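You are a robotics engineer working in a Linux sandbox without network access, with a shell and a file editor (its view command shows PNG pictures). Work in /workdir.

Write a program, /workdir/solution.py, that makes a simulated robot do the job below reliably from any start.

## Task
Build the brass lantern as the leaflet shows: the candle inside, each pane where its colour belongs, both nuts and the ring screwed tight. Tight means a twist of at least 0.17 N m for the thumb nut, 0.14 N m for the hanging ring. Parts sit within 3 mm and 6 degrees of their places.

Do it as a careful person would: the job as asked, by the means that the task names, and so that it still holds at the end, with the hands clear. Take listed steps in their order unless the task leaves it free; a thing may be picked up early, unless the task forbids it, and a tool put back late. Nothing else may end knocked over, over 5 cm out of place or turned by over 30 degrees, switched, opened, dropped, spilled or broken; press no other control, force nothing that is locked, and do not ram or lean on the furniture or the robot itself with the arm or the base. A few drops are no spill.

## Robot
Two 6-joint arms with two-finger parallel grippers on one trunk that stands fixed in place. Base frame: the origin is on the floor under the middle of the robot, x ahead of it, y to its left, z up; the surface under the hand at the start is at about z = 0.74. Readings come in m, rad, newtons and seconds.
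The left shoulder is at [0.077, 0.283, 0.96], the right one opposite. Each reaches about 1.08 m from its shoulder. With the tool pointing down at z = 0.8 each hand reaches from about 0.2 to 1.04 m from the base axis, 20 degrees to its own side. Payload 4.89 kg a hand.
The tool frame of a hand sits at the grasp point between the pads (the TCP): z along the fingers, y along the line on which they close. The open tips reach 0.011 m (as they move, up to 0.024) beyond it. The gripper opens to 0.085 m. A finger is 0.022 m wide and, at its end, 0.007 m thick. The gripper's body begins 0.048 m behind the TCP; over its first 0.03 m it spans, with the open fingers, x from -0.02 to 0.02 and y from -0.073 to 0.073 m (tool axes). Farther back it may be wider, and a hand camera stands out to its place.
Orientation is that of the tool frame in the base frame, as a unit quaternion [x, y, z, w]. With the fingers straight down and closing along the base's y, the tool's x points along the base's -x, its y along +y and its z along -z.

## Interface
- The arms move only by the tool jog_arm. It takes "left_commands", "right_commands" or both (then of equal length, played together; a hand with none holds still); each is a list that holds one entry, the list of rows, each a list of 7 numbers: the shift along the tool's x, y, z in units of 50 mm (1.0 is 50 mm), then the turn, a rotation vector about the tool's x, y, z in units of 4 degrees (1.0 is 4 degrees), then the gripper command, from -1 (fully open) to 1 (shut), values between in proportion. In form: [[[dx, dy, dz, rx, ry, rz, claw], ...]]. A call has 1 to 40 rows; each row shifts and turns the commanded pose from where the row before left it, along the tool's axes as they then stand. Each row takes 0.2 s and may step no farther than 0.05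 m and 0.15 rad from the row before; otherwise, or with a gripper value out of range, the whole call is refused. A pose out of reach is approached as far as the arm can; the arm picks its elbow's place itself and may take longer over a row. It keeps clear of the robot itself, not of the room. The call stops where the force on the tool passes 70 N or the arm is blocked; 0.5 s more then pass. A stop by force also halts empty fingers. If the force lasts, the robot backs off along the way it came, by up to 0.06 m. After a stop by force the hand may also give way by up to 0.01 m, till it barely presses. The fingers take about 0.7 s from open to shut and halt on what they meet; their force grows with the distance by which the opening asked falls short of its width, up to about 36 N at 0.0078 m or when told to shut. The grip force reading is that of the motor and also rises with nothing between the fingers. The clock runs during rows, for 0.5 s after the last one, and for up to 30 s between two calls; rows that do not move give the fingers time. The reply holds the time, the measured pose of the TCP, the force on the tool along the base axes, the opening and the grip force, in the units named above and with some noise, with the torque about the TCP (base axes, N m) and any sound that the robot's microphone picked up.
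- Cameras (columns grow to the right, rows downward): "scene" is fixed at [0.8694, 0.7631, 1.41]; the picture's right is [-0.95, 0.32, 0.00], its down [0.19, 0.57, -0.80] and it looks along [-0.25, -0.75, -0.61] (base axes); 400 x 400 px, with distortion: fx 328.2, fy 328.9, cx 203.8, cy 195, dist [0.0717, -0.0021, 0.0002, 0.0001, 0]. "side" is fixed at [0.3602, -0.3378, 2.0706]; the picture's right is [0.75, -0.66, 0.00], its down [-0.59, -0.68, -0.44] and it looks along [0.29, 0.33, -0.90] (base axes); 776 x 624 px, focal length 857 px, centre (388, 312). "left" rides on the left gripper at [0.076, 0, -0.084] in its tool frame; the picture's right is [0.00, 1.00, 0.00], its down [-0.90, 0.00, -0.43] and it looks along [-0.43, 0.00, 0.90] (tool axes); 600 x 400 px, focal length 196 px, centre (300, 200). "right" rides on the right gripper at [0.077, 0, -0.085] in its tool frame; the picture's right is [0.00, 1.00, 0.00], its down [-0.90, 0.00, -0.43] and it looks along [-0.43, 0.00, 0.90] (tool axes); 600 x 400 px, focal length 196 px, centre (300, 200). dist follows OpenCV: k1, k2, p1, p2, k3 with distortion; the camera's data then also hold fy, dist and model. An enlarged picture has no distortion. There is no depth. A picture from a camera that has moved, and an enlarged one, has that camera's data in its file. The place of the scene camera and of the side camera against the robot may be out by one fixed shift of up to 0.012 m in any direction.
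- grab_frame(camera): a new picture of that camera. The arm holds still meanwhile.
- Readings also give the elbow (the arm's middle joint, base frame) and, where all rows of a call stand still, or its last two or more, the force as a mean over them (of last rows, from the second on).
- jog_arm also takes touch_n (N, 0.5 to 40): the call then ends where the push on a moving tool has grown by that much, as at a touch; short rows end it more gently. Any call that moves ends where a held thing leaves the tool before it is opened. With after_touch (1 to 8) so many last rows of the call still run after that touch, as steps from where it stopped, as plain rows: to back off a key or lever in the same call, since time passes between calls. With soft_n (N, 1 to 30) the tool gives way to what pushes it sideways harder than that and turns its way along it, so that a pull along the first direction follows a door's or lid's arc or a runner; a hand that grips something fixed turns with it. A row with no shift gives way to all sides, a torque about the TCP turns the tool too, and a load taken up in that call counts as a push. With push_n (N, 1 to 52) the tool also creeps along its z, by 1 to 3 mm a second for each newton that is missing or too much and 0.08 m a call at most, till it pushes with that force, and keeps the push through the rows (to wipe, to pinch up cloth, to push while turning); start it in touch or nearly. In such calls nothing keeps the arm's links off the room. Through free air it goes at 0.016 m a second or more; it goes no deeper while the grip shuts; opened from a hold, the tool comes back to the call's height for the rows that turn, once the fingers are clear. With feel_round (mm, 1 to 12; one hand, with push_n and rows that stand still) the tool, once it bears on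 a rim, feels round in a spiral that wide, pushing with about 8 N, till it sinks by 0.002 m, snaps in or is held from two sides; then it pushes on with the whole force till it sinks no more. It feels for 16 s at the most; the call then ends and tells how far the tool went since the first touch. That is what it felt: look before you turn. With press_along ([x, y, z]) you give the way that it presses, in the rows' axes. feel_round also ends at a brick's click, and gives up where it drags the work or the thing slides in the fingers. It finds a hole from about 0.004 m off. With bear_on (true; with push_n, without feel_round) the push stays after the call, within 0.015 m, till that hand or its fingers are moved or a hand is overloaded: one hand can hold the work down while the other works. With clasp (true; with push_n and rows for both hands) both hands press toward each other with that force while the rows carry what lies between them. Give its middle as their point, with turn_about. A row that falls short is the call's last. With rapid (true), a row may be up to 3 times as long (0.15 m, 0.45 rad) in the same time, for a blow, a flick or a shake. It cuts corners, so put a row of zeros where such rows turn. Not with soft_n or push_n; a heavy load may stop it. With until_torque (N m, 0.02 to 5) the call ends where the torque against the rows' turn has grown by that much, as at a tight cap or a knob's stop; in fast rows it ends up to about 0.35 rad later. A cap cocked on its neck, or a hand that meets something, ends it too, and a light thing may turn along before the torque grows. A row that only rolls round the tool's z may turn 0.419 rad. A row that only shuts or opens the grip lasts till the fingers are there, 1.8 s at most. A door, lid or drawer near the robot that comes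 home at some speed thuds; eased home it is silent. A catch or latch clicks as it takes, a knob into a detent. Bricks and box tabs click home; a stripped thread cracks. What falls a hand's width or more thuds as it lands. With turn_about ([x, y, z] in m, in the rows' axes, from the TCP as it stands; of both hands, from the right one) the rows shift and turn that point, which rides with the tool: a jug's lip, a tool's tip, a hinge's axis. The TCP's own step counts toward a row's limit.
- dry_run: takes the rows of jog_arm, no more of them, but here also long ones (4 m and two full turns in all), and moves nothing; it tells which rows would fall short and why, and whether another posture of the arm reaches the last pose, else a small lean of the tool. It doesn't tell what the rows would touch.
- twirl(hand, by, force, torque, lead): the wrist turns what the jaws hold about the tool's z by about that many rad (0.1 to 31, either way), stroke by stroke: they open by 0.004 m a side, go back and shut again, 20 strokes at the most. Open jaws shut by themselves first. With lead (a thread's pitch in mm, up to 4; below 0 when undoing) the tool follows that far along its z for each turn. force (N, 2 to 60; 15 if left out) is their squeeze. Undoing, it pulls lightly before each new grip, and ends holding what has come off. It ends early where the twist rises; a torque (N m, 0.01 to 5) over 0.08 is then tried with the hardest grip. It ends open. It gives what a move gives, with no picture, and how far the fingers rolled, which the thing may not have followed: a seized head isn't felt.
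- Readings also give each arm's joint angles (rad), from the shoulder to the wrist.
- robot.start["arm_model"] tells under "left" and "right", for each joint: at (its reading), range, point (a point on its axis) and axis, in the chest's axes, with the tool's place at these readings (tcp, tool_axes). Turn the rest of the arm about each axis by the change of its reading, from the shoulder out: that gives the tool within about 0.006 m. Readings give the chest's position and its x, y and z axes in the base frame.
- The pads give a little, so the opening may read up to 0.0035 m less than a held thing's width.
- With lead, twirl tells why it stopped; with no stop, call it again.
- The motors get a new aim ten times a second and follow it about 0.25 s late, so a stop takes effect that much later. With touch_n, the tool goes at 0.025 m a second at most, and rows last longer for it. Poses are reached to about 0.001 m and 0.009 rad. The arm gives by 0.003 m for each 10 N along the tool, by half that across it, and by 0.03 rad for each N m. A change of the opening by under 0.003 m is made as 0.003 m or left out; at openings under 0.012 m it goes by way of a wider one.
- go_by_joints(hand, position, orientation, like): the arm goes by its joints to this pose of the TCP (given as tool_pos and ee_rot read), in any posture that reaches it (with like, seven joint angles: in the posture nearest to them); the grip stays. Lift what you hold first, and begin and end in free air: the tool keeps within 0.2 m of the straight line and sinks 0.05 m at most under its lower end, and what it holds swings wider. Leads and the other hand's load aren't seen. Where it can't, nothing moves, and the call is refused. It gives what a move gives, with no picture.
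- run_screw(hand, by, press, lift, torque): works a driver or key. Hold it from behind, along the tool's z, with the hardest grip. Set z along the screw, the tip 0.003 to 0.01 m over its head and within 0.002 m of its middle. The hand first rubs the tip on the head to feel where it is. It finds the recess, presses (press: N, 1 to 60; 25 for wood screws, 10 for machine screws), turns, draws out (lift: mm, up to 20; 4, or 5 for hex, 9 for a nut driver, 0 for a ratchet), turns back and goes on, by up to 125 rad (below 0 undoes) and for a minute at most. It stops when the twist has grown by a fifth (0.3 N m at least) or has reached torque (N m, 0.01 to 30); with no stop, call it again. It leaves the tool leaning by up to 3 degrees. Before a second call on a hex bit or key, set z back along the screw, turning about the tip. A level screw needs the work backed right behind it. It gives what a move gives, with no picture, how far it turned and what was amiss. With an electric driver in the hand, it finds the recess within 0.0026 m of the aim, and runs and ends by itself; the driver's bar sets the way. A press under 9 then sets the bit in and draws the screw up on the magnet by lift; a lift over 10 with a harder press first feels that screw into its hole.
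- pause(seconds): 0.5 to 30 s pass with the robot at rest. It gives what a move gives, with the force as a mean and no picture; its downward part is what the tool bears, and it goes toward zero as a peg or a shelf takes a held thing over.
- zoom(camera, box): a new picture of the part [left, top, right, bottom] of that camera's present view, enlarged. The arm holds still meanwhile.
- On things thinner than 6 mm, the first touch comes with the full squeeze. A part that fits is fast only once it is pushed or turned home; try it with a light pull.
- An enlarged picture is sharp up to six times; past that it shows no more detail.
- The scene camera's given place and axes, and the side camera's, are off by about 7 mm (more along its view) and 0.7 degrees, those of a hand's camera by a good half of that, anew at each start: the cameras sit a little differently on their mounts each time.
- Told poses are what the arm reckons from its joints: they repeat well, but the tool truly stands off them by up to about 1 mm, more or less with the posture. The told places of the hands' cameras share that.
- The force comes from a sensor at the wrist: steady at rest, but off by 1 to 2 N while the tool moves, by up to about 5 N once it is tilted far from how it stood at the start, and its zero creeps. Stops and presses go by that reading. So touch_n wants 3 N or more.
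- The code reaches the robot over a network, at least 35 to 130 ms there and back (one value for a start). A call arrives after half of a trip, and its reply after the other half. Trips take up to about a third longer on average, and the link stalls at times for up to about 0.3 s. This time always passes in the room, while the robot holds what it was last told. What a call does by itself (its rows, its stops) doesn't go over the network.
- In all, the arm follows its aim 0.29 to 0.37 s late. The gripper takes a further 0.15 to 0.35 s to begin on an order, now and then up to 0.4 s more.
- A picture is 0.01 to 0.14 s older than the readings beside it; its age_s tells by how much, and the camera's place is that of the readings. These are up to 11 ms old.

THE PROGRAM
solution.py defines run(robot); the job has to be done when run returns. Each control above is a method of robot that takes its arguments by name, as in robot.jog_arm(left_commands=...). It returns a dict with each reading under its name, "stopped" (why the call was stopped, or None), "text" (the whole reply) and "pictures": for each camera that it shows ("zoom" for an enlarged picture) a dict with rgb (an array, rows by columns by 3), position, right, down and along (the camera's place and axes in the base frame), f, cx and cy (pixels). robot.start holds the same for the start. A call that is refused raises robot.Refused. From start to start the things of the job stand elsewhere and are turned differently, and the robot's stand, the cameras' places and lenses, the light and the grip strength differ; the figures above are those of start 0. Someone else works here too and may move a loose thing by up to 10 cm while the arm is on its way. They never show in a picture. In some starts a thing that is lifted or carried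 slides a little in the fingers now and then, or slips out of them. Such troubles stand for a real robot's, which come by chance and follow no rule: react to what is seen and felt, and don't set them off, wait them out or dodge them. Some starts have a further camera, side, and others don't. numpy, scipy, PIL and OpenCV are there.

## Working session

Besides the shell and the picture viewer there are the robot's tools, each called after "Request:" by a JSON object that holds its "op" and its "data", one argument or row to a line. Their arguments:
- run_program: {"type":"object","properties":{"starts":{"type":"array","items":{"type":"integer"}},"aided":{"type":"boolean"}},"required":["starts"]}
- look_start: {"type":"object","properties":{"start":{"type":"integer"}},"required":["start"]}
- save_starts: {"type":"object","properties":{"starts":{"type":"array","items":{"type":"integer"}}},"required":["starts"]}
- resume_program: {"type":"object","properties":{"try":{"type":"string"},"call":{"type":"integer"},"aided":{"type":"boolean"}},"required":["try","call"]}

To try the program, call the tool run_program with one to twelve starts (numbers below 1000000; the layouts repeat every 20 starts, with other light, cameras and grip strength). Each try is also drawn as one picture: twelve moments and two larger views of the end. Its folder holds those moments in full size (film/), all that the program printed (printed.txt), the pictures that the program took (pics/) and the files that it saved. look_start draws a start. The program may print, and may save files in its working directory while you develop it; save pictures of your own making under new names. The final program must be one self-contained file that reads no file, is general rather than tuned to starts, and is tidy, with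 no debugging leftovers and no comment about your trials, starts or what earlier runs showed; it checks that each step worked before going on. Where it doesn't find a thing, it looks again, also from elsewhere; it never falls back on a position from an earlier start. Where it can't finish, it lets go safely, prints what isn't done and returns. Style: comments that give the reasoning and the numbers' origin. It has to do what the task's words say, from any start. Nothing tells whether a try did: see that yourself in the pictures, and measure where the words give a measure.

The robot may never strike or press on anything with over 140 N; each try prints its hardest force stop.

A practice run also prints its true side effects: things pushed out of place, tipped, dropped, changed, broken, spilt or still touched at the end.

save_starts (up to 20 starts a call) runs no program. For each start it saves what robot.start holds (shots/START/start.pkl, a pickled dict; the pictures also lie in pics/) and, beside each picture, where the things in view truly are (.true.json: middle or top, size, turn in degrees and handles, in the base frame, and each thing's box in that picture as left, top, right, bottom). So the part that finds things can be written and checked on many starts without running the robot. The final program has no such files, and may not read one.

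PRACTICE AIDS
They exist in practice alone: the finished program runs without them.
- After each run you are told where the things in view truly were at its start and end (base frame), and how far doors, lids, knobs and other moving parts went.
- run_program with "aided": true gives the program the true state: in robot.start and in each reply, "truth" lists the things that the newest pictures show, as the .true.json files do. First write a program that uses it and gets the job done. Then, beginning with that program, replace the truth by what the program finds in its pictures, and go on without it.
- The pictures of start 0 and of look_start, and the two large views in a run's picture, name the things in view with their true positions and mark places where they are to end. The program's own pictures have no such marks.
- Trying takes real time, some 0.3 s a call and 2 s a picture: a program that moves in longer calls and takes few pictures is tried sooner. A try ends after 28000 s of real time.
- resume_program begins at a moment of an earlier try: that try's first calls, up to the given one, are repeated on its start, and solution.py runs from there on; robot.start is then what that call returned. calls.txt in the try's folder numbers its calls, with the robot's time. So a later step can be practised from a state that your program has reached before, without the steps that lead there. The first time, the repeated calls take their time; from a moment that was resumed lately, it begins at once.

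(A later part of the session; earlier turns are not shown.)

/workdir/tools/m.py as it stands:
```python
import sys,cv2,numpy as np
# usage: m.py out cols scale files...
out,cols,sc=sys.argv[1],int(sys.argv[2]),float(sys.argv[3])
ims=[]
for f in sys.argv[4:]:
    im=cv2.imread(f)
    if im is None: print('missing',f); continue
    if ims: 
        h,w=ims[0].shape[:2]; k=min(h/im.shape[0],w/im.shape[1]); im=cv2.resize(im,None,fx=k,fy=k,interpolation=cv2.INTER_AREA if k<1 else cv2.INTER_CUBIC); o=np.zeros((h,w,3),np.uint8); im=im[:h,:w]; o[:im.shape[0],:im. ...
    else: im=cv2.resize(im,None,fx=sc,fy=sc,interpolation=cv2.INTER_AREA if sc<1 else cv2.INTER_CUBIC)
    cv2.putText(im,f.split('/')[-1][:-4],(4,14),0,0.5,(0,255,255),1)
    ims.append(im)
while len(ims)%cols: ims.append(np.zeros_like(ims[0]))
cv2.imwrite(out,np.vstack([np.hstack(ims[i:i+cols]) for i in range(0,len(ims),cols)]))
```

Request:
{"op": "run_program", "data": {
  "starts": [52,48,41,55],
  "aided": true
}}

```text
start 52: the program ran to its end; ended at 302 s after 149 calls; force stops 0; side effects: none; picture: runs/014_start52/film.png
truly, at the start (base frame, m): lantern frame middle [0.691, 0.047, 0.814], turned -88.0 degrees; green pane middle [0.793, 0.399, 0.802], turned -99.0 degrees; red pane middle [0.782, 0.325, 0.802], turned -99.0 degrees; blue pane middle [0.77, 0.251, 0.802], turned -99.0 degrees; red pane middle [0.693, -0.187, 0.802], turned -79.0 degrees; blue pane middle [0.707, -0.261, 0.802], turned -79.0 degrees; green pane middle [0.721, -0.335, 0.802], turned -79.0 degrees; pillar candle middle [0.568, 0.022, 0.776], turned 98.0 degrees; lantern roof middle [0.565, -0.214, 0.781], turned 94.0 degrees; thumb nut middle [0.68, 0.331, 0.755], turned -100.0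 degrees; thumb nut middle [0.572, 0.144, 0.755], turned 101.0 degrees; hanging ring middle [0.738, -0.096, 0.748], turned 114.0 degrees; pane rack middle [0.707, -0.261, 0.753], turned -79.0 degrees; pane rack middle [0.782, 0.325, 0.753], turned -99.0 degrees
truly, at the end (base frame, m): lantern frame middle [0.691, 0.047, 0.814], turned -88.0 degrees; green pane middle [0.793, 0.399, 0.802], turned -99.0 degrees; red pane middle [0.782, 0.325, 0.802], turned -99.0 degrees; blue pane middle [0.77, 0.251, 0.802], turned -99.0 degrees; red pane middle [0.693, -0.187, 0.802], turned -79.0 degrees; blue pane middle [0.707, -0.261, 0.802], turned -79.0 degrees; green pane middle [0.721, -0.335, 0.802], turned -79.0 degrees; pillar candle middle [0.568, 0.022, 0.776], turned 98.0 degrees; lantern roof middle [0.691, 0.048, 0.915], turned 91.0 degrees; thumb nut middle [0.68, 0.331, 0.755], turned -100.0 degrees; thumb nut middle [0.572, 0.144, 0.755], turned 101.0 degrees; hanging ring middle [0.691, 0.048, 0.972], turned -149.0 degrees
The lantern is built.

start 48: the program ran to its end; ended at 557 s after 264 calls; force stops 0; side effects: none; picture: runs/014_start48/film.png
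truly, at the start (base frame, m): lantern frame middle [0.747, 0.015, 0.814], turned 23.0 degrees; green pane middle [0.92, 0.345, 0.802], turned -111.0 degrees; red pane middle [0.894, 0.275, 0.802], turned -111.0 degrees; blue pane middle [0.867, 0.204, 0.802], turned -111.0 degrees; red pane middle [0.914, -0.071, 0.802], turned -83.0 degrees; blue pane middle [0.923, -0.145, 0.802], turned -83.0 degrees; green pane middle [0.933, -0.22, 0.802], turned -83.0 degrees; pillar candle middle [0.79, 0.15, 0.776], turned 98.0 degrees; lantern roof middle [0.738, -0.245, 0.781], turned -68.0 degrees; thumb nut middle [0.682, 0.222, 0.755], turned -119.0 degrees; thumb nut middle [0.616, 0.23, 0.755], turned 145.0 degrees; hanging ring middle [0.894, 0.005, 0.748], turned -1.0 degrees; pane rack middle [0.923, -0.145, 0.753], turned -83.0 degrees; pane rack middle [0.894, 0.275, 0.753], turned -111.0 degrees
truly, at the end (base frame, m): lantern frame middle [0.747, 0.016, 0.814], turned 23.0 degrees; green pane middle [0.92, 0.345, 0.802], turned -111.0 degrees; red pane middle [0.894, 0.275, 0.802], turned -111.0 degrees; blue pane middle [0.867, 0.204, 0.802], turned -111.0 degrees; red pane middle [0.914, -0.071, 0.802], turned -83.0 degrees; blue pane middle [0.923, -0.145, 0.802], turned -83.0 degrees; green pane middle [0.933, -0.22, 0.802], turned -83.0 degrees; pillar candle middle [0.79, 0.15, 0.776], turned 98.0 degrees; lantern roof middle [0.74, 0.029, 0.915], turned 33.0 degrees; thumb nut middle [0.682, 0.222, 0.755], turned -119.0 degrees; thumb nut middle [0.616, 0.23, 0.755], turned 145.0 degrees; hanging ring middle [0.615, -0.15, 0.764], turned 13.0 degrees
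Stopped, because the lantern is not where it was. Not done: put in the ring.

start 41: the program ran to its end; ended at 302 s after 146 calls; force stops 0; side effects: none; picture: runs/014_start41/film.png
truly, at the start (base frame, m): lantern frame middle [0.689, 0.058, 0.814], turned 4.0 degrees; green pane middle [0.754, 0.342, 0.802], turned -69.0 degrees; red pane middle [0.781, 0.272, 0.802], turned -69.0 degrees; blue pane middle [0.808, 0.202, 0.802], turned -69.0 degrees; red pane middle [0.783, -0.107, 0.802], turned -73.0 degrees; blue pane middle [0.805, -0.178, 0.802], turned -73.0 degrees; green pane middle [0.827, -0.25, 0.802], turned -73.0 degrees; pillar candle middle [0.538, 0.215, 0.776], turned 173.0 degrees; lantern roof middle [0.632, -0.198, 0.781], turned 179.0 degrees; thumb nut middle [0.609, 0.207, 0.755], turned 0.0 degrees; thumb nut middle [0.655, 0.407, 0.755], turned -156.0 degrees; hanging ring middle [0.639, -0.097, 0.748], turned 99.0 degrees; pane rack middle [0.805, -0.178, 0.753], turned -73.0 degrees; pane rack middle [0.781, 0.272, 0.753], turned -69.0 degrees
truly, at the end (base frame, m): lantern frame middle [0.688, 0.059, 0.814], turned 3.0 degrees; green pane middle [0.754, 0.342, 0.802], turned -69.0 degrees; red pane middle [0.781, 0.272, 0.802], turned -69.0 degrees; blue pane middle [0.808, 0.202, 0.802], turned -69.0 degrees; red pane middle [0.783, -0.107, 0.802], turned -73.0 degrees; blue pane middle [0.805, -0.178, 0.802], turned -73.0 degrees; green pane middle [0.827, -0.25, 0.802], turned -73.0 degrees; pillar candle middle [0.538, 0.215, 0.776], turned 173.0 degrees; lantern roof middle [0.689, 0.059, 0.915], turned -178.0 degrees; thumb nut middle [0.609, 0.207, 0.755], turned 0.0 degrees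; thumb nut middle [0.655, 0.407, 0.755], turned -156.0 degrees; hanging ring middle [0.689, 0.059, 0.972], turned 122.0 degrees
The lantern is built.

start 55: the program ran to its end; ended at 309 s after 152 calls; force stops 0; side effects: none; picture: runs/014_start55/film.png
truly, at the start (base frame, m): lantern frame middle [0.593, 0.124, 0.814], turned -85.0 degrees; green pane middle [0.739, 0.393, 0.802], turned -94.0 degrees; red pane middle [0.734, 0.319, 0.802], turned -94.0 degrees; blue pane middle [0.728, 0.244, 0.802], turned -94.0 degrees; red pane middle [0.734, -0.075, 0.802], turned -78.0 degrees; blue pane middle [0.749, -0.149, 0.802], turned -78.0 degrees; green pane middle [0.765, -0.222, 0.802], turned -78.0 degrees; pillar candle middle [0.767, 0.069, 0.776], turned 164.0 degrees; lantern roof middle [0.561, -0.276, 0.781], turned 173.0 degrees; thumb nut middle [0.611, 0.305, 0.755], turned 51.0 degrees; thumb nut middle [0.595, 0.252, 0.755], turned 99.0 degrees; hanging ring middle [0.587, -0.041, 0.748], turned -43.0 degrees; pane rack middle [0.749, -0.149, 0.753], turned -78.0 degrees; pane rack middle [0.734, 0.319, 0.753], turned -94.0 degrees
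truly, at the end (base frame, m): lantern frame middle [0.594, 0.125, 0.814], turned -86.0 degrees; green pane middle [0.739, 0.393, 0.802], turned -94.0 degrees; red pane middle [0.734, 0.319, 0.802], turned -94.0 degrees; blue pane middle [0.728, 0.244, 0.802], turned -94.0 degrees; red pane middle [0.734, -0.075, 0.802], turned -78.0 degrees; blue pane middle [0.749, -0.149, 0.802], turned -78.0 degrees; green pane middle [0.765, -0.222, 0.802], turned -78.0 degrees; pillar candle middle [0.767, 0.069, 0.776], turned 164.0 degrees; lantern roof middle [0.594, 0.125, 0.915], turned -87.0 degrees; thumb nut middle [0.611, 0.305, 0.755], turned 51.0 degrees; thumb nut middle [0.595, 0.252, 0.755], turned 99.0 degrees; hanging ring middle [0.594, 0.125, 0.972], turned -13.0 degrees
The lantern is built.
```

```bash
cd /workdir; cut -c1-200 runs/014_start52/log.txt | sed -n '/FOUND/,$p' | grep -v "^SPOT\|^PANE"
```

```text
FOUND frame [689.97  46.52]; roof [ 564.1  -214.09]; rack [ 706.59 -260.96]; rack [782.24 323.89]; ring LYING [737.23 -94.4 ]
PLAN roof 0 0.5 right
    [37] jog_arm r 18  t=75.4 p=[690.5  46.  975.2] F=[-0.9  0.5  0.1] T=[-0.06 -0.13  0.02] w=85.1 q7=0.429
LOCATE 009_locate_frame frame q 0.92  moved [ 0.93 -0.51  0.  ] [ 0.   -0.   -0.35]
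    [39] jog_arm r 1  t=78.7 p=[690.5  46.  975.1] F=[-0.9  1.   0.1] T=[-0.12 -0.13  0.02] w=41.9 q7=0.429
    [40] jog_arm r 17  t=82.7 p=[ 565.3 -214.6  876.9] F=[-0.8 -0.2 -0.9] T=[ 0.03 -0.1   0.01] w=41.9 q7=0.066
LOCATE 010_locate_roof roof q 0.96  moved [-0.43 -0.5   0.  ] [-0.   -0.   -0.19]
    [42] jog_arm r 14 {'touch_n': 4} t=86.6 p=[ 565.4 -214.8  821.6] F=[-0.7  0.3  0.1] T=[-0.05 -0.09  0.  ] w=41.9 q7=0.066
    [43] jog_arm r 1  t=88.5 p=[ 565.4 -214.8  821.7] F=[-1.3  0.3  1.7] T=[-0.27 -0.11 -0.11] w=23.6 q7=0.066
    [44] jog_arm r 4  t=90.1 p=[ 565.6 -214.7  846.3] F=[-0.9  0.  -2.5] T=[ 0.01 -0.12  0.01] w=23.6 q7=0.066
    [45] jog_arm r 9  t=92.5 p=[ 566.  -214.  1060.4] F=[-0.6  0.  -3.4] T=[ 0.01 -0.08 -0.01] w=23.6 q7=0.068
    [46] jog_arm r 11  t=95.4 p=[691.4  47.8 984.4] F=[-1.3  0.2 -2.3] T=[-0.01 -0.18  0.01] w=23.6 q7=0.433
    [47] jog_arm l 15  t=99.2 p=[ 601.4  207.8 1128.2] F=[-1.8 -4.1 -1.2] T=[ 0.37 -0.28  0.28] w=85.1 q7=-1.065
    [48] jog_arm r 6 {'touch_n': 4} t=101.0 p=[691.1  47.9 974.5] F=[-0.3  0.8 -2.8] T=[-0.11 -0.04  0.  ] w=23.6 q7=0.433
SIDE 011_side_frame frame q 0.84  moved [-1.26  1.63  0.01] [0.03 0.02 0.13]
HELD 012_held_roof roof q 0.87 [0.94, 0.79] moved [0.05 0.94 0.31] [ 0.13 -0.06 -0.22]
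MISS [0.07 0.81 0.08] [ 0.26  0.04 -0.04]
    [52] jog_arm r 4  t=103.4 p=[691.   47.9 974.1] F=[ 0.2  0.2 -3.1] T=[-0.03  0.04  0.  ] w=23.6 q7=0.433
SIDE 014_side_frame frame q 0.85  moved [-1.26  1.57  0.01] [0.02 0.02 0.09]
HELD 015_held_roof roof q 0.86 [0.92, 0.78] moved [0.02 0.04 0.05] [-0.11 -0.01  0.09]
MISS [ 0.2  -0.23 -0.3 ] [-0.24 -0.09  0.15]
    [56] jog_arm r 1  t=105.1 p=[691.2  48.  973.3] F=[-0.5  0.4 -2.8] T=[-0.05 -0.07  0.01] w=23.6 q7=0.442
    [57] jog_arm r 12 {'touch_n': 5} t=108.1 p=[691.4  48.  956.1] F=[-0.4 -0.5 -1. ] T=[ 0.07 -0.06  0.01] w=23.6 q7=0.44 STOP stopped in row 12 (right hand): the force on the tool changed by as much
TOUCH 0.8
    [58] jog_arm r 1  t=109.4 p=[691.4  48.1 956.1] F=[-0.7 -0.1  0.6] T=[ 0.02 -0.09  0.01] w=36.4 q7=0.44
    [59] jog_arm r 6  t=111.2 p=[ 690.7   47.4 1059.1] F=[-0.4  0.  -1. ] T=[ 0.02 -0.06  0.  ] w=36.4 q7=0.44
SIDE 017_side_frame frame q 0.86  moved [-1.28  1.6   0.17] [0.02 0.01 0.1 ]
SEEN 018_seen_roof roof q 0.8  moved [ 0.13 -0.37 -0.61] [ 0.  0. -0.]
PLAN LYING ring 5.1 right
    [62] jog_arm r 1  t=115.0 p=[ 690.7   47.4 1059.1] F=[-0.6  0.3 -0.6] T=[-0.03 -0.08  0.  ] w=44.5 q7=0.44
    [63] jog_arm l 15  t=118.7 p=[ 449.7  520.2 1059.7] F=[-0.3 -0.6 -0.3] T=[ 0.09 -0.05  0.01] w=85.1 q7=-0.59
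    [64] jog_arm r 13  t=121.9 p=[ 721.5 -107.3  822.7] F=[-0.5 -0.7  0.2] T=[ 0.09 -0.07  0.  ] w=44.5 q7=-0.333
LOCATE 019_locate_ring ring q 0.89  moved [1.82 0.02 0.06] [ 0.   -7.19  2.01]
    [66] jog_arm r 14 {'touch_n': 4} t=125.7 p=[ 720.1 -105.7  768.6] F=[-0.1 -0.3 -0.8] T=[ 0.05 -0.01  0.02] w=43.9 q7=-0.206
    [67] jog_arm r 1  t=128.1 p=[ 720.1 -105.7  768.7] F=[-0.3 -0.4 -0.3] T=[ 0.04 -0.03  0.02] w=25.6 q7=-0.206
    [68] jog_arm r 4  t=129.5 p=[ 719.8 -105.8  793. ] F=[-0.4 -0.2 -2. ] T=[ 0.04 -0.02  0.  ] w=25.6 q7=-0.206
    [69] jog_arm r 10  t=132.2 p=[ 719.3 -106.1 1060.6] F=[-0.3 -0.4 -1.1] T=[ 0.05 -0.04 -0.01] w=25.6 q7=-0.208
    [70] jog_arm r 17  t=136.3 p=[ 497.9  -29.8 1095.9] F=[ 3.7 -0.1 -1.7] T=[0.18 0.24 0.38] w=25.6 q7=-1.267
IN GIVER 020_ingiver_ring ring q 0.87  moved [-0.01  0.71 -1.09] [ 0.55  0.17 -0.42]
    [72] jog_arm l 1  t=138.1 p=[ 449.6  519.9 1060. ] F=[-0.3  0.  -0.4] T=[ 0.01 -0.05  0.01] w=23.6 q7=-0.59
    [73] jog_arm l 11  t=140.9 p=[ 500.   114.4 1186. ] F=[-3.2 -5.5 -1.4] T=[ 0.34 -0.29  0.31] w=23.6 q7=-0.356
    [74] jog_arm l 4  t=142.4 p=[ 500.3   58.4 1144.3] F=[-3.5 -5.2 -0.8] T=[ 0.39 -0.31  0.36] w=23.6 q7=-0.136
FROM TAKER 021_fromtaker_ring ring q 0.78  moved [ 1.43  0.39 -0.32] [-0.11 -0.75 -0.35]
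    [76] jog_arm l 13 {'touch_n': 4} t=145.8 p=[ 499.6   18.1 1114.9] F=[-3.2 -5.3 -1.1] T=[ 0.36 -0.29  0.33] w=23.6 q7=-0.024
    [77] jog_arm l 1  t=147.1 p=[ 499.6   18.1 1114.9] F=[-3.2 -5.  -0.9] T=[ 0.43 -0.31  0.31] w=5.6 q7=-0.024
    [78] jog_arm r 1  t=148.5 p=[ 497.9  -29.9 1095.8] F=[ 3.7 -0.5 -2.2] T=[0.34 0.22 0.38] w=43.9 q7=-1.265
    [79] jog_arm r 4  t=150.0 p=[ 490.3  -85.9 1137.5] F=[ 2.9  0.6 -2. ] T=[0.21 0.14 0.28] w=43.9 q7=-1.464
    [80] jog_arm r 20  t=154.6 p=[ 450.7 -521.5 1059.3] F=[-0.7  0.2 -0.6] T=[-0.01 -0.1   0.  ] w=43.9 q7=-0.597
    [81] jog_arm l 18  t=158.9 p=[ 539.9 -105.   813.3] F=[0.3 0.2 0.2] T=[-0.04  0.04  0.02] w=5.6 q7=0.117
    [82] jog_arm l 18 {'touch_n': 4} t=162.3 p=[ 540.9 -105.6  789.6] F=[0.1 0.3 0.3] T=[-0.03  0.02  0.02] w=5.6 q7=0.117 STOP stopped in row 14 (left hand): the force on the tool changed by as much 
    [83] jog_arm l 1  t=163.6 p=[ 540.9 -105.6  789.6] F=[-0.2  0.1  0.1] T=[-0.01 -0.03  0.02] w=22.9 q7=0.117
    [84] jog_arm l 10  t=166.3 p=[ 540.8 -105.6 1059.8] F=[-0.7  0.  -0.6] T=[ 0.   -0.09  0.  ] w=22.9 q7=0.117
PLAN ring 0 2.8 right
    [85] jog_arm r 1  t=169.3 p=[ 450.7 -521.3 1059.3] F=[-0.4  0.2 -0.6] T=[-0.03 -0.05  0.  ] w=22.9 q7=-0.595
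    [86] jog_arm l 16  t=173.2 p=[ 449.5  520.  1060. ] F=[-0.2  0.2 -0.3] T=[-0.03 -0.05  0.  ] w=22.9 q7=-0.595
    [87] jog_arm r 17  t=177.2 p=[ 539.4 -105.3  832.5] F=[-1.5 -0.2 -1.1] T=[ 0.06 -0.21  0.01] w=22.9 q7=0.867
LOCATE 022_locate_ring ring q 0.89  moved [-1.45 -1.25  0.  ] [ 0.   -0.   -0.22]
    [89] jog_arm r 15 {'touch_n': 4} t=181.2 p=[ 541.6 -105.1  777.4] F=[-1.1  0.4 -0.1] T=[-0.05 -0.14  0.01] w=22.9 q7=0.867
    [90] jog_arm r 1  t=182.6 p=[ 541.7 -105.1  777.6] F=[-1.2  0.4  0.3] T=[-0.08 -0.16  0.01] w=5.9 q7=0.867
    [91] jog_arm r 4  t=184.1 p=[ 541.8 -105.2  802.1] F=[-0.1  0.5 -1.4] T=[-0.06 -0.01 -0.01] w=5.9 q7=0.867
    [92] jog_arm r 10  t=186.7 p=[ 541.4 -104.9 1060.9] F=[-1.1 -0.2 -1.2] T=[ 0.04 -0.15  0.01] w=5.9 q7=0.867
    [93] jog_arm r 12  t=189.9 p=[ 689.3   47.4 1008.8] F=[-0.2 -0.3  0.1] T=[ 0.07 -0.03  0.  ] w=5.9 q7=-0.084
    [94] jog_arm l 1  t=191.6 p=[ 449.2  519.6 1060.5] F=[-0.2 -0.1 -0.3] T=[ 0.03 -0.03  0.  ] w=85.1 q7=-0.588
    [95] jog_arm l 15  t=195.3 p=[ 600.7  208.1 1179.4] F=[-1.6 -3.5 -1.2] T=[ 0.32 -0.26  0.24] w=85.1 q7=-1.068
    [96] jog_arm r 5 {'touch_n': 4} t=196.9 p=[690.1  47.2 998.7] F=[-0.3 -0.2 -0.6] T=[ 0.02 -0.04  0.01] w=5.9 q7=-0.086
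OWN 023_own_frame frame q 0.96  moved [ 0.41 -0.54  0.  ] [ 0.   -0.   -0.32]
SIDE 024_side_frame frame q 0.87  moved [-1.83  1.85 -0.51] [0.07 0.05 0.17]
HELD 025_held_ring ring q 0.73 [0.73, 0.73] moved [-0.17 -0.    0.29] [-0.   -0.39 -0.  ]
MISS [0.43 0.41 0.61] [ 0.04 -0.31  0.29]
    [100] jog_arm r 1  t=198.9 p=[690.4  48.2 997.5] F=[-1.1  0.  -0.9] T=[ 0.01 -0.16  0.01] w=5.9 q7=-0.084
    [101] jog_arm r 7 {'touch_n': 5} t=201.1 p=[689.7  48.  988.6] F=[-0.6 -1.1  0.5] T=[ 0.09 -0.14  0.02] w=5.9 q7=-0.084 STOP stopped in row 7 (right hand): the force on the tool changed by as much
TOUCH 4.0
    [102] jog_arm r 1  t=202.3 p=[689.7  48.  988.6] F=[-0.4  0.1 -0.1] T=[ 0.01 -0.07  0.01] w=16.7 q7=-0.084
    [103] jog_arm r 5  t=204.0 p=[ 689.6   47.2 1059.7] F=[ 0.1  0.3 -0.1] T=[-0.03  0.    0.  ] w=16.7 q7=-0.086
SIDE 027_side_frame frame q 0.87  moved [-1.64  1.95 -0.79] [0.03 0.04 0.2 ]
SEEN 028_seen_ring ring q 0.88  moved [-0.21  0.03 -0.43] [ 0. -0.  0.]
    [106] jog_arm l 1  t=207.5 p=[ 600.7  208.2 1179.4] F=[-1.7 -3.5 -1. ] T=[ 0.33 -0.26  0.24] w=46.4 q7=-1.068
    [107] jog_arm r 15  t=211.1 p=[ 449.  -519.4 1057.6] F=[-0.7 -0.2 -0.7] T=[ 0.05 -0.09  0.03] w=16.7 q7=-0.59
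    [108] jog_arm l 13  t=214.4 p=[ 691.    48.5 1038.8] F=[ 0.2  0.3 -0.1] T=[-0.04  0.01  0.01] w=46.4 q7=-0.024
LOCATE 029_locate_frame frame q 0.92  moved [-0.41  1.84 -0.  ] [-0.    0.    0.45]
TURN 030_turn_ring ring q 0.56  moved [-0.84  0.81  1.49] [-0.    0.    0.24]
    [110] jog_arm l 9  t=218.7 p=[ 689.6   47.8 1038.8] F=[ 0.   0.  -0.2] T=[-0.01  0.    0.01] w=46.4 q7=0.915
    [111] jog_arm l 13 {'touch_n': 4} t=221.9 p=[689.5  47.3 988.2] F=[0.4 0.1 0. ] T=[-0.02  0.06  0.01] w=46.4 q7=0.915
    [112] jog_arm l 1  t=223.4 p=[689.6  47.1 988.2] F=[ 1.3 -0.7  0.4] T=[-0.07  0.07 -0.01] w=5.9 q7=0.915
    [113] jog_arm l 1  t=224.2 p=[689.6  47.1 988.2] F=[ 0.  -0.2  2.9] T=[ 0.01 -0.01  0.04] w=5.9 q7=0.846
TWIST 0.03 50.27
    [114] jog_arm l 1  t=225.3 p=[689.6  47.1 988.2] F=[0.2 0.6 2.2] T=[-0.08  0.02  0.05] w=5.9 q7=0.775
TWIST 0.04 49.77
    [115] jog_arm l 14 {'until_torque': 0.1} t=228.8 p=[689.4  47.  987.7] F=[0.3 1.2 0.2] T=[-0.09  0.06  0.04] w=5.9 q7=-2.759
    [116] jog_arm l 1  t=230.5 p=[689.4  46.9 987.7] F=[0.6 0.7 0.1] T=[-0.09  0.09  0.02] w=46.1 q7=-2.759
    [117] jog_arm l 12  t=233.7 p=[689.4  46.9 988.7] F=[ 0.3  0.  -0.3] T=[-0.01  0.04  0.01] w=46.1 q7=0.386
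    [118] jog_arm l 1  t=235.3 p=[689.3  46.8 988.7] F=[ 0.4 -0.1 -0.4] T=[0.05 0.05 0.01] w=5.9 q7=0.386
    [119] jog_arm l 12 {'until_torque': 0.1} t=238.5 p=[689.7  47.2 988.3] F=[ 1.4 -0.9  2.1] T=[0.07 0.   0.03] w=5.9 q7=-2.761
    [120] jog_arm l 1  t=240.0 p=[689.6  47.2 988. ] F=[ 0.   0.  -0.1] T=[0.01 0.   0.  ] w=46.1 q7=-2.763
    [121] jog_arm l 12  t=243.0 p=[689.6  47.3 988.3] F=[-0.2  0.3  0. ] T=[-0.03 -0.04  0.01] w=46.1 q7=0.384
    [122] jog_arm l 1  t=244.5 p=[689.5  47.1 988.3] F=[-0.1 -0.3  0.1] T=[ 0.   -0.02  0.  ] w=5.9 q7=0.382
    [123] jog_arm l 12 {'until_torque': 0.1} t=248.7 p=[689.5  47.1 987.8] F=[ 0.2  0.1 -0.4] T=[0.   0.04 0.04] w=5.9 q7=-2.761
    [124] jog_arm l 1  t=250.2 p=[689.5  47.  987.9] F=[ 0.1  0.2 -0.3] T=[-0.03  0.01  0.01] w=46.1 q7=-2.761
    [125] jog_arm l 12  t=253.2 p=[689.4  47.  988.3] F=[-0.7  0.2  0.1] T=[-0.01 -0.09  0.02] w=46.1 q7=0.384
    [126] jog_arm l 1  t=254.7 p=[689.5  47.  988.3] F=[-0.4  0.1  0. ] T=[-0.07 -0.05  0.03] w=5.9 q7=0.382
    [127] jog_arm l 12 {'until_torque': 0.1} t=257.8 p=[689.3  47.1 987.8] F=[ 0.3 -0.8 -0.2] T=[-0.01  0.    0.03] w=5.9 q7=-2.766
    [128] jog_arm l 1  t=259.2 p=[689.6  48.2 988.9] F=[ 0.1  0.1 -0.2] T=[-0.01  0.02  0.  ] w=46.1 q7=-2.766
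    [129] jog_arm l 12  t=262.3 p=[689.1  48.2 989.2] F=[-0.2  0.1 -0.4] T=[-0.01 -0.03  0.01] w=46.1 q7=0.382
    [130] jog_arm l 1  t=263.7 p=[689.3  47.4 989.2] F=[-0.3 -2.4 -0.7] T=[-0.11 -0.04  0.01] w=5.9 q7=0.379
    [131] jog_arm l 12 {'until_torque': 0.1} t=266.8 p=[689.6  47.3 988.4] F=[-0.1  0.5  0. ] T=[-0.03 -0.01  0.02] w=5.9 q7=-2.768
    [132] jog_arm l 1  t=268.2 p=[689.6  47.3 988.4] F=[-0.3  0.4  0. ] T=[-0.06 -0.03  0.01] w=46.1 q7=-2.768
    [133] jog_arm l 12  t=271.3 p=[689.4  47.6 989.3] F=[-0.5 -0.2 -0.6] T=[ 0.02 -0.08  0.01] w=46.1 q7=0.375
    [134] jog_arm l 1  t=272.8 p=[689.2  47.3 989. ] F=[-0.6 -0.2 -0.6] T=[ 0.02 -0.09  0.02] w=5.9 q7=0.375
    [135] jog_arm l 12 {'until_torque': 0.1} t=275.8 p=[689.8  47.3 988.9] F=[ 1.4 -0.2  0.4] T=[ 0.02 -0.06 -0.16] w=5.9 q7=-1.991 STOP stopped in row 11 (left hand): the torque grew by the amount as
    [136] jog_arm l 1  t=276.9 p=[689.1  47.2 988.8] F=[ 2.6 -0.5  2.4] T=[-0.21 -0.04  0.2 ] w=5.9 q7=-2.047
TWIST 0.19 30.8
    [137] jog_arm l 1  t=277.7 p=[689.3  47.3 988.7] F=[ 1.6 -0.1  2.5] T=[-0.03  0.03  0.24] w=5.9 q7=-2.119
TWIST 0.23 30.3
    [138] jog_arm l 1  t=278.6 p=[689.   47.3 988.8] F=[ 3.3 -1.2  2.4] T=[ 0.01 -0.09  0.26] w=5.9 q7=-2.189
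TWIST 0.25 29.8
    [139] jog_arm l 1  t=279.4 p=[689.3  47.3 988.7] F=[ 3.2 -0.8  2.4] T=[-0.03 -0.05  0.43] w=6.5 q7=-2.255
OVERDO 0.42
    [140] jog_arm l 1  t=280.3 p=[689.4  47.2 988.9] F=[ 3.1 -1.5  2.5] T=[ 0.02 -0.15  0.53] w=7.2 q7=-2.318
OVERDO 0.52
    [141] jog_arm l 1  t=282.1 p=[689.4  47.2 988.9] F=[-0.6  0.  -0.2] T=[ 0.01 -0.08  0.01] w=46.1 q7=-2.314
    [142] jog_arm l 6  t=284.0 p=[ 688.6   47.6 1037.5] F=[0.  0.4 0.2] T=[-0.06 -0.01  0.01] w=46.1 q7=-2.334
LOCATE 031_locate_frame frame q 0.95  moved [-0.08 -0.35  0.  ] [ 0.    0.   -0.67]
TURN 032_turn_ring ring q 0.62  moved [ 0.23  0.06 -0.32] [ 0.    0.   -0.51]
    [144] jog_arm l 23  t=291.0 p=[ 449.2  519.7 1060.6] F=[-0.4 -0.2 -0.3] T=[ 0.05 -0.06  0.02] w=46.1 q7=-0.586
    [145] jog_arm r 1  t=292.7 p=[ 449.1 -519.8 1057.7] F=[-0.7  0.  -0.3] T=[ 0.01 -0.08  0.01] w=85.1 q7=-0.592
    [146] jog_arm r 19  t=297.2 p=[ 691.9 -137.7 1159.5] F=[ 2.3 -0.4 -0.7] T=[0.15 0.21 0.2 ] w=85.1 q7=-1.581
SIDE 033_side_frame frame q 0.93  moved [ 0.69 -0.81  0.63] [0.06 0.03 0.03]
SEEN 034_seen_ring ring q 0.8  moved [-0.28  0.09  0.31] [-0.  0.  0.]
    [149] jog_arm r 19  t=302.2 p=[ 450.4 -521.1 1058.6] F=[-0.9 -0.2 -0.6] T=[ 0.04 -0.12  0.03] w=85.1 q7=-0.593
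```

```bash
cd /workdir; cut -c1-220 runs/014_start48/log.txt | sed -n '/FOUND/,$p' | grep -v "^SPOT\|^PANE" | head -120
```

```text
FOUND frame [746.72  15.84]; roof [ 737.6  -245.52]; rack [894.07 274.16]; rack [ 923.41 -146.61]; ring LYING [896.22   5.09]
PLAN roof 0 0.3 right
    [37] jog_arm r 18  t=77.4 p=[746.8  15.3 974.4] F=[0.5 0.3 0.6] T=[-0.05  0.06  0.02] w=85.3 q7=-0.518
LOCATE 009_locate_frame frame q 0.91  moved [ 0.51 -0.53 -0.  ] [-0.    0.   -0.32]
    [39] jog_arm r 1  t=79.9 p=[746.8  15.3 974.5] F=[0.2 0.2 0.3] T=[-0.04  0.02  0.01] w=42.4 q7=-0.518
    [40] jog_arm r 22  t=85.0 p=[ 737.  -246.1  876.6] F=[ 0.1 -0.1  0.8] T=[0.01 0.01 0.  ] w=42.4 q7=0.731
LOCATE 010_locate_roof roof q 0.97  moved [ 0.04 -1.02 -0.  ] [ 0.   -0.   -0.31]
    [42] jog_arm r 15 {'touch_n': 4} t=89.0 p=[ 738.7 -245.3  820.9] F=[0.3 0.3 0.2] T=[-0.04  0.04  0.  ] w=42.4 q7=0.742
    [43] jog_arm r 1  t=90.5 p=[ 738.6 -245.3  821. ] F=[-0.3  0.7  0.5] T=[-0.13  0.01  0.01] w=23.7 q7=0.74
    [44] jog_arm r 4  t=92.0 p=[ 739.  -245.2  845.9] F=[ 0.1  0.  -2.8] T=[0. 0. 0.] w=23.7 q7=0.742
    [45] jog_arm r 9  t=94.5 p=[ 738.5 -245.1 1060. ] F=[ 0.  -0.1 -1.9] T=[ 0.   -0.01 -0.01] w=23.7 q7=0.742
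    [46] jog_arm r 16  t=98.4 p=[747.7  15.1 984.5] F=[ 0.1  0.  -1.8] T=[-0.01 -0.01 -0.01] w=23.7 q7=-0.515
    [47] jog_arm l 15  t=102.2 p=[ 659.6  171.4 1120.8] F=[0.  0.7 0.6] T=[-0.04  0.01  0.07] w=85.3 q7=-0.969
    [48] jog_arm r 6 {'touch_n': 4} t=104.1 p=[747.7  15.3 975.2] F=[-0.2 -0.5 -2.6] T=[ 0.08 -0.04  0.01] w=23.7 q7=-0.515
SIDE 011_side_frame frame q 0.86  moved [-0.12 -0.05  0.06] [-0.02 -0.02  0.15]
HELD 012_held_roof roof q 0.84 [0.91, 0.79] moved [0.4  0.32 0.95] [-0.02  0.11  0.3 ]
MISS [0.01 0.31 1.24] [-0.11  0.19  0.21]
    [52] jog_arm r 1  t=105.9 p=[747.7  16.3 972.9] F=[ 0.2  0.4 -2. ] T=[-0.03 -0.01  0.02] w=23.7 q7=-0.511
    [53] jog_arm r 12 {'touch_n': 5} t=108.9 p=[747.9  16.1 955.1] F=[ 0.6  0.6 -1.7] T=[-0.08  0.07  0.01] w=23.7 q7=-0.511 STOP stopped in row 12 (right hand): the force on the tool changed by as much as was asked; the
TOUCH 0.4
    [54] jog_arm r 1  t=110.4 p=[747.9  16.1 955.3] F=[0.9 0.6 0.4] T=[-0.09  0.12  0.01] w=36.0 q7=-0.511
    [55] jog_arm r 6  t=112.3 p=[ 747.    15.5 1059.5] F=[ 0.5 -0.4 -0.1] T=[0.06 0.07 0.  ] w=36.0 q7=-0.511
SIDE 014_side_frame frame q 0.84  moved [-0.16  0.02  0.26] [-0.01 -0.01  0.11]
SEEN 015_seen_roof roof q 0.77  moved [-0.2   0.12 -0.25] [0. 0. 0.]
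PLAN LYING ring 6.6 left
    [58] jog_arm l 1  t=115.7 p=[ 659.5  171.6 1120.9] F=[0.  0.4 0.6] T=[-0.03  0.03  0.09] w=44.4 q7=-0.969
    [59] jog_arm r 15  t=119.4 p=[ 448.3 -519.6 1058.3] F=[0.2 0.4 0.1] T=[-0.06  0.03  0.  ] w=36.0 q7=-0.588
    [60] jog_arm l 16  t=123.3 p=[891.5  25.7 822.9] F=[ 0.  -0.2  1. ] T=[0.01 0.01 0.03] w=44.4 q7=-1.121
LOCATE 016_locate_ring ring q 0.88  moved [ 1.07 -0.27 -0.95] [-0.   -8.67  2.42]
    [62] jog_arm l 15 {'touch_n': 4} t=127.2 p=[892.2  26.6 767.6] F=[0.1 0.1 1.2] T=[-0.04  0.01  0.04] w=44.4 q7=-1.278
    [63] jog_arm l 1  t=128.5 p=[892.2  26.6 767.7] F=[-0.2 -0.1  1.1] T=[ 0.   -0.01  0.03] w=25.6 q7=-1.278
    [64] jog_arm l 4  t=130.0 p=[892.3  26.7 793.2] F=[ 0.1 -0.3 -0.3] T=[0.03 0.01 0.03] w=25.6 q7=-1.278
    [65] jog_arm l 10  t=132.7 p=[ 856.3   42.4 1059.7] F=[-0.1 -0.5 -0.1] T=[ 0.03 -0.01  0.02] w=25.6 q7=-1.283
    [66] jog_arm l 10  t=135.5 p=[ 502.3   27.7 1094.8] F=[ 0.7 -0.5 -1.4] T=[-0.08  0.1  -0.05] w=25.6 q7=-1.415
IN GIVER 017_ingiver_ring ring q 0.88  moved [-0.17  1.27 -0.9 ] [ 0.3   0.44 -0.04]
    [68] jog_arm r 1  t=136.9 p=[ 448.5 -519.7 1058.3] F=[0.1 0.3 0.4] T=[-0.05  0.    0.  ] w=23.2 q7=-0.588
    [69] jog_arm r 11  t=139.8 p=[ 500.  -114.6 1186.7] F=[-0.3  2.3  1.9] T=[-0.41 -0.06 -0.11] w=23.2 q7=0.161
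    [70] jog_arm r 4  t=141.3 p=[ 499.8  -58.5 1144.6] F=[0.4 2.4 2.8] T=[-0.51  0.01 -0.02] w=23.2 q7=0.379
FROM TAKER 018_fromtaker_ring ring q 0.9  moved [ 0.66 -1.32  0.19] [-0.07 -0.2  -0.08]
    [72] jog_arm r 12 {'touch_n': 4} t=144.6 p=[ 500.9  -20.7 1113.5] F=[0.6 2.2 2.3] T=[-0.44  0.03  0.01] w=23.2 q7=0.511
    [73] jog_arm r 1  t=146.1 p=[ 500.9  -20.8 1113.6] F=[0.4 2.3 2. ] T=[-0.38  0.03  0.03] w=5.6 q7=0.511
    [74] jog_arm l 1  t=147.4 p=[ 502.4   27.4 1094.7] F=[ 0.7 -0.6 -0.6] T=[-0.06  0.09 -0.05] w=44.0 q7=-1.414
    [75] jog_arm l 4  t=148.9 p=[ 510.2   82.8 1137.3] F=[ 0.6 -0.8 -1. ] T=[-0.09  0.07 -0.06] w=44.0 q7=-1.602
    [76] jog_arm l 20  t=153.6 p=[ 450.1  519.2 1060.7] F=[ 0.3 -0.4  0.3] T=[ 0.03  0.02 -0.01] w=44.0 q7=-0.592
    [77] jog_arm r 20  t=158.3 p=[ 615.  -149.5  811.9] F=[0.3 0.2 0.6] T=[-0.04  0.04  0.01] w=5.6 q7=-0.026
    [78] jog_arm r 18 {'touch_n': 4} t=161.8 p=[ 614.6 -149.5  788.4] F=[0.4 0.8 0.8] T=[-0.1  -0.01  0.  ] w=5.6 q7=-0.026 STOP stopped in row 15 (right hand): the force on the tool changed by as much as was asked; the 
    [79] jog_arm r 1  t=163.1 p=[ 614.6 -149.5  788.4] F=[-0.1  0.8  0.5] T=[-0.13 -0.02  0.01] w=22.8 q7=-0.026
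    [80] jog_arm r 10  t=165.8 p=[ 613.9 -149.3 1060.4] F=[0.4 0.2 0.2] T=[-0.02  0.05  0.  ] w=22.8 q7=-0.026
PLAN ring 0 2.5 right
    [81] jog_arm r 9  t=169.4 p=[ 614.6 -149.6  831.9] F=[-0.5  0.8  0.7] T=[-0.12 -0.08  0.  ] w=22.8 q7=-0.026
LOCATE 019_locate_ring ring q 0.91  moved [0.45 0.43 0.  ] [-0.    0.   -0.48]
    [83] jog_arm r 14 {'touch_n': 4} t=173.2 p=[ 615.  -149.7  777. ] F=[0.1 0.3 0.5] T=[-0.03  0.    0.01] w=22.8 q7=-0.026
    [84] jog_arm r 1  t=174.9 p=[ 615.1 -149.7  777.1] F=[0.1 0.4 0.8] T=[-0.06 -0.02  0.01] w=6.0 q7=-0.026
    [85] jog_arm r 4  t=176.4 p=[ 615.  -149.6  801.8] F=[0.  0.4 0. ] T=[-0.06 -0.01 -0.01] w=6.0 q7=-0.026
    [86] jog_arm r 10  t=179.1 p=[ 615.  -149.6 1059.8] F=[ 0.1  0.4 -0.3] T=[-0.04  0.   -0.01] w=6.0 q7=-0.026
    [87] jog_arm r 9  t=181.7 p=[ 746.9   16.1 1007.5] F=[0.5 0.3 0.1] T=[-0.03  0.07  0.01] w=6.0 q7=-0.257
    [88] jog_arm l 1  t=183.4 p=[ 450.2  519.1 1060.7] F=[ 0.2 -0.3  0.2] T=[0.04 0.03 0.01] w=85.3 q7=-0.593
    [89] jog_arm l 13  t=186.7 p=[ 619.4  141.  1172.2] F=[-0.3  0.4  1. ] T=[0.01 0.01 0.15] w=85.3 q7=-0.588
    [90] jog_arm r 5 {'touch_n': 4} t=188.4 p=[747.   16.1 998.1] F=[ 0.   0.1 -0.1] T=[-0.01  0.    0.01] w=6.0 q7=-0.257
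OWN 020_own_frame frame q 0.37  moved [-0.79  9.03  0.  ] [0.  0.  0.3]
SIDE 021_side_frame frame q 0.51  moved [ 1.19 -8.36  0.38] [-0.01  0.    0.06]
HELD 022_held_ring ring q 0.45 [0.44, 0.46] moved [ 1.44 -0.   -2.97] [-0.    1.22  0.  ]
MISS [-0.05 -8.66 -2.94] [-0.09  1.31 -0.21]
    [94] jog_arm r 5  t=192.0 p=[ 740.6   21.9 1000.5] F=[-0.1  0.6  0.3] T=[-0.09 -0.02  0.  ] w=6.0 q7=-0.257
OWN 024_own_frame frame q 0.32  moved [-0.03  0.79  0.  ] [-0.   -0.   -0.37]
TROUBLE the lantern is not where it was
    [96] jog_arm l 3  t=194.1 p=[ 619.4  141.2 1172.1] F=[-0.2  0.8  0.9] T=[-0.04  0.01  0.11] w=85.3 q7=-0.588
    [97] jog_arm r 7  t=196.2 p=[ 740.4   22.  1060. ] F=[ 0.5  0.3 -0.5] T=[-0.04  0.07  0.  ] w=6.0 q7=-0.257
    [98] jog_arm l 13  t=199.5 p=[ 450.4  520.  1059.8] F=[ 0.4 -0.8  0.3] T=[ 0.11  0.05 -0.01] w=85.3 q7=-0.592
    [99] jog_arm r 15  t=203.2 p=[ 448.2 -519.4 1059.3] F=[ 0.4  0.5 -0.1] T=[-0.08  0.06  0.  ] w=6.0 q7=-0.586
    [100] jog_arm r 18  t=207.5 p=[ 611.5 -149.6  805.2] F=[0.6 0.1 0.5] T=[-0.01  0.08  0.  ] w=6.0 q7=-0.016
    [101] jog_arm r 18 {'touch_n': 4} t=211.5 p=[ 612.2 -149.4  777.4] F=[0.4 0.9 1. ] T=[-0.12  0.01  0.  ] w=6.0 q7=-0.016 STOP stopped in row 17 (right hand): the force on the tool changed by as much as was asked; the
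    [102] jog_arm r 1  t=212.8 p=[ 612.2 -149.4  777.4] F=[0.  0.9 0.4] T=[-0.14 -0.01  0.  ] w=22.8 q7=-0.016
    [103] jog_arm r 11  t=215.7 p=[ 611.5 -149.2 1059.9] F=[ 0.1  0.3 -0.5] T=[-0.03 -0.01  0.  ] w=22.8 q7=-0.016
    [104] jog_arm r 11  t=218.6 p=[ 448.3 -520.2 1059.6] F=[0.  1.  0.7] T=[-0.15 -0.01  0.  ] w=22.8 q7=-0.593
    [105] jog_arm l 8  t=220.8 p=[ 600.7  498.6 1059.7] F=[-0.6 -0.3  0.2] T=[ 0.03 -0.09 -0.01] w=85.3 q7=0.304
    [107] jog_arm l 8  t=223.2 p=[ 819.7  499.1 1059.8] F=[-0.1 -0.3  0.2] T=[ 0.05 -0.02 -0.02] w=85.3 q7=0.417
    [109] jog_arm l 10  t=226.0 p=[ 779.8  169.1 1058.4] F=[-0.1 -0.1  0.3] T=[-0.01 -0.01 -0.01] w=85.3 q7=0.859
    [111] jog_arm l 7  t=228.2 p=[ 600.4  170.5 1059.5] F=[ 0.3 -0.4  0.2] T=[ 0.03  0.03 -0.01] w=85.3 q7=0.904
    [113] jog_arm l 11  t=231.2 p=[ 450.2  519.6 1059.9] F=[-0.3 -0.4  0.4] T=[ 0.06 -0.06 -0.01] w=85.3 q7=-0.588
    [114] jog_arm r 1  t=232.8 p=[ 449.  -519.8 1059.6] F=[0.5 0.5 0.2] T=[-0.07  0.07  0.  ] w=85.3 q7=-0.592
    [115] jog_arm r 7  t=234.9 p=[ 599.2 -399.9 1059.2] F=[ 0.   0.2 -0.1] T=[-0.02 -0.01  0.  ] w=85.3 q7=-0.915
    [117] jog_arm r 8  t=237.3 p=[ 819.6 -400.6 1059.9] F=[ 0.1  0.3 -0.4] T=[-0.04 -0.01  0.  ] w=85.3 q7=-0.852
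    [119] jog_arm r 9  t=239.9 p=[ 779.5  -70.4 1060.4] F=[0.3 0.6 0.7] T=[-0.09  0.03 -0.01] w=85.3 q7=-0.415
    [121] jog_arm r 6  t=241.9 p=[ 599.6  -70.4 1060.2] F=[0.1 0.6 0. ] T=[-0.09  0.03 -0.01] w=85.3 q7=-0.335
    [123] jog_arm r 12  t=245.1 p=[ 449.4 -520.5 1059.6] F=[0.5 0.5 0.3] T=[-0.08  0.06  0.01] w=85.3 q7=-0.588
LANTERN 0.5764991916266708 [ 0.56 -8.5  -0.  ] [-0.   -0.    0.85]
FOUND frame [747.01  15.97]; rack [ 923.04 -146.39]; rack [892.84 273.77]; ring [ 612.83 -148.76]
PLAN ring 0 2.5 right
    [124] jog_arm r 1  t=252.2 p=[ 449.6 -520.4 1059.7] F=[ 0.6  0.4 -0.1] T=[-0.05  0.07  0.  ] w=23.7 q7=-0.588
    [125] jog_arm r 17  t=256.3 p=[ 612.1 -149.   831.8] F=[0.2 0.2 0.4] T=[-0.03  0.02  0.  ] w=23.7 q7=-0.052
LOCATE 033_locate_ring ring q 0.9  moved [-0.01 -0.53  0.  ] [ 0.    0.   -2.26]
    [127] jog_arm r 14 {'touch_n': 4} t=260.1 p=[ 612.8 -149.1  776.7] F=[0.5 0.6 0.7] T=[-0.09  0.07  0.01] w=23.7 q7=-0.012
    [128] jog_arm r 1  t=261.6 p=[ 612.7 -149.   777. ] F=[0.3 0.3 1.8] T=[-0.01  0.08  0.02] w=6.0 q7=-0.012
    [129] jog_arm r 4  t=263.1 p=[ 613.2 -148.9  802.2] F=[ 0.1 -0.1 -0.9] T=[ 0.01  0.01 -0.01] w=6.0 q7=-0.012
    [130] jog_arm r 10  t=265.8 p=[ 613.1 -148.6 1059.7] F=[ 0.7 -0.1 -0.6] T=[ 0.    0.09 -0.01] w=6.0 q7=-0.012
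    [131] jog_arm r 9  t=268.4 p=[ 747.5   16.1 1008.2] F=[0.3 0.7 0.4] T=[-0.09  0.03 -0.01] w=6.0 q7=0.251
    [132] jog_arm l 17  t=272.6 p=[ 702.5  189.7 1171.8] F=[-0.1  0.3  0.1] T=[-0.07  0.01  0.08] w=85.3 q7=-1.347
    [133] jog_arm r 5 {'touch_n': 4} t=274.3 p=[747.5  16.  997.6] F=[0.1 0.2 0.1] T=[-0.03  0.01  0.01] w=6.0 q7=0.251
OWN 034_own_frame frame q 0.32  moved [3.1  4.79 0.  ] [-0.    0.   -0.19]
TROUBLE the lantern is not where it was
    [135] jog_arm l 3  t=276.5 p=[ 702.5  189.9 1171.8] F=[-0.4  0.1  0.3] T=[-0.04 -0.02  0.09] w=85.3 q7=-1.347
    [136] jog_arm r 9  t=279.0 p=[ 747.4   16.3 1060.1] F=[ 0.   0.3 -0.8] T=[-0.04  0.   -0.01] w=6.0 q7=0.251
    [137] jog_arm l 17  t=283.1 p=[ 450.3  519.7 1060.8] F=[ 0.  -0.3  0.6] T=[0.03 0.   0.  ] w=85.3 q7=-0.59
    [138] jog_arm r 15  t=286.8 p=[ 450.1 -520.1 1060.1] F=[ 0.7  0.7 -0.5] T=[-0.08  0.09 -0.01] w=6.0 q7=-0.595
    [139] jog_arm r 18  t=291.1 p=[ 613.8 -149.3  801.7] F=[ 0.1 -0.1 -0.3] T=[0.01 0.   0.  ] w=6.0 q7=-0.012
    [140] jog_arm r 18 {'touch_n': 4} t=294.6 p=[ 613.5 -149.7  777.1] F=[ 0.6 -0.1  0.7] T=[0.03 0.06 0.  ] w=6.0 q7=-0.012 STOP stopped in row 15 (right hand): the force on the tool changed by as much as was asked; the
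    [141] jog_arm r 1  t=296.1 p=[ 613.5 -149.7  777.1] F=[0.3 0.2 0.7] T=[-0.03  0.04  0.  ] w=22.8 q7=-0.012
    [142] jog_arm r 11  t=299.0 p=[ 612.9 -149.9 1060.6] F=[ 0.5 -0.1  0.1] T=[ 0.03  0.06 -0.01] w=22.8 q7=-0.012
    [143] jog_arm r 11  t=301.9 p=[ 449.9 -520.6 1058.2] F=[0.5 0.9 0.6] T=[-0.14  0.07  0.  ] w=22.8 q7=-0.592
    [144] jog_arm l 7  t=304.0 p=[ 600.4  499.  1060. ] F=[-0.6  0.3  0.5] T=[-0.06 -0.07  0.  ] w=85.3 q7=-1.098
    [146] jog_arm l 8  t=306.4 p=[ 820.5  498.8 1059.3] F=[-0.1  0.5  0. ] T=[-0.08 -0.02 -0.01] w=85.3 q7=-0.977
    [148] jog_arm l 10  t=309.2 p=[ 779.3  169.2 1060. ] F=[-0.2  0.6  0.7] T=[-0.11 -0.01 -0.01] w=85.3 q7=-0.538
    [150] jog_arm l 7  t=311.4 p=[ 600.1  171.1 1058.9] F=[-0.4  0.3  0.9] T=[-0.06 -0.03  0.  ] w=85.3 q7=-0.496
    [152] jog_arm l 11  t=314.3 p=[ 450.7  520.3 1060.4] F=[ 0.  -0.3  0.5] T=[ 0.01 -0.01 -0.01] w=85.3 q7=-0.592
    [153] jog_arm r 1  t=316.0 p=[ 449.7 -520.3 1058.6] F=[0.  0.  0.6] T=[ 0.01  0.   -0.01] w=85.3 q7=-0.592
    [154] jog_arm r 8  t=318.3 p=[ 600.2 -399.8 1058.7] F=[0.6 0.5 0.9] T=[-0.07  0.07 -0.01] w=85.3 q7=0.485
    [156] jog_arm r 8  t=320.7 p=[ 819.1 -400.8 1059.7] F=[0.2 0.3 0.2] T=[-0.03  0.02 -0.01] w=85.3 q7=0.546
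    [158] jog_arm r 10  t=323.5 p=[ 780.3  -70.4 1061.3] F=[0.7 0.5 0. ] T=[-0.06  0.09  0.01] w=85.3 q7=0.983
    [160] jog_arm r 6  t=325.5 p=[ 599.6  -70.8 1060.5] F=[0.6 1.  0.7] T=[-0.13  0.08  0.01] w=85.3 q7=1.063
```

```bash
cd /workdir; ls runs/014_start48 | grep -v pkl | head -50; ls runs/014_start48/film; python3 tools/m.py v/a.png 3 0.6 runs/014_start48/{012,013,014,015,016,020,021,023,034}*.jpg
```

```text
001_survey.jpg
002_survey.jpg
003_survey.jpg
004_survey.jpg
005_survey.jpg
006_survey.jpg
007_survey.jpg
008_survey.jpg
009_locate_frame.jpg
010_locate_roof.jpg
011_side_frame.jpg
012_held_roof.jpg
013_held_roof.jpg
014_side_frame.jpg
015_seen_roof.jpg
016_locate_ring.jpg
017_ingiver_ring.jpg
018_fromtaker_ring.jpg
019_locate_ring.jpg
020_own_frame.jpg
021_side_frame.jpg
022_held_ring.jpg
023_held_ring.jpg
024_own_frame.jpg
025_survey.jpg
026_survey.jpg
027_survey.jpg
028_survey.jpg
029_survey.jpg
030_survey.jpg
031_survey.jpg
032_survey.jpg
033_locate_ring.jpg
034_own_frame.jpg
035_survey.jpg
036_survey.jpg
037_survey.jpg
038_survey.jpg
039_survey.jpg
040_survey.jpg
041_survey.jpg
042_survey.jpg
043_locate_ring.jpg
044_own_frame.jpg
045_survey.jpg
046_survey.jpg
047_survey.jpg
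048_survey.jpg
049_survey.jpg
050_survey.jpg
00_0s.png
01_23s.png
02_46s.png
03_85s.png
04_110s.png
05_145s.png
06_183s.png
07_231s.png
08_291s.png
09_362s.png
10_450s.png
11_557s.png
```

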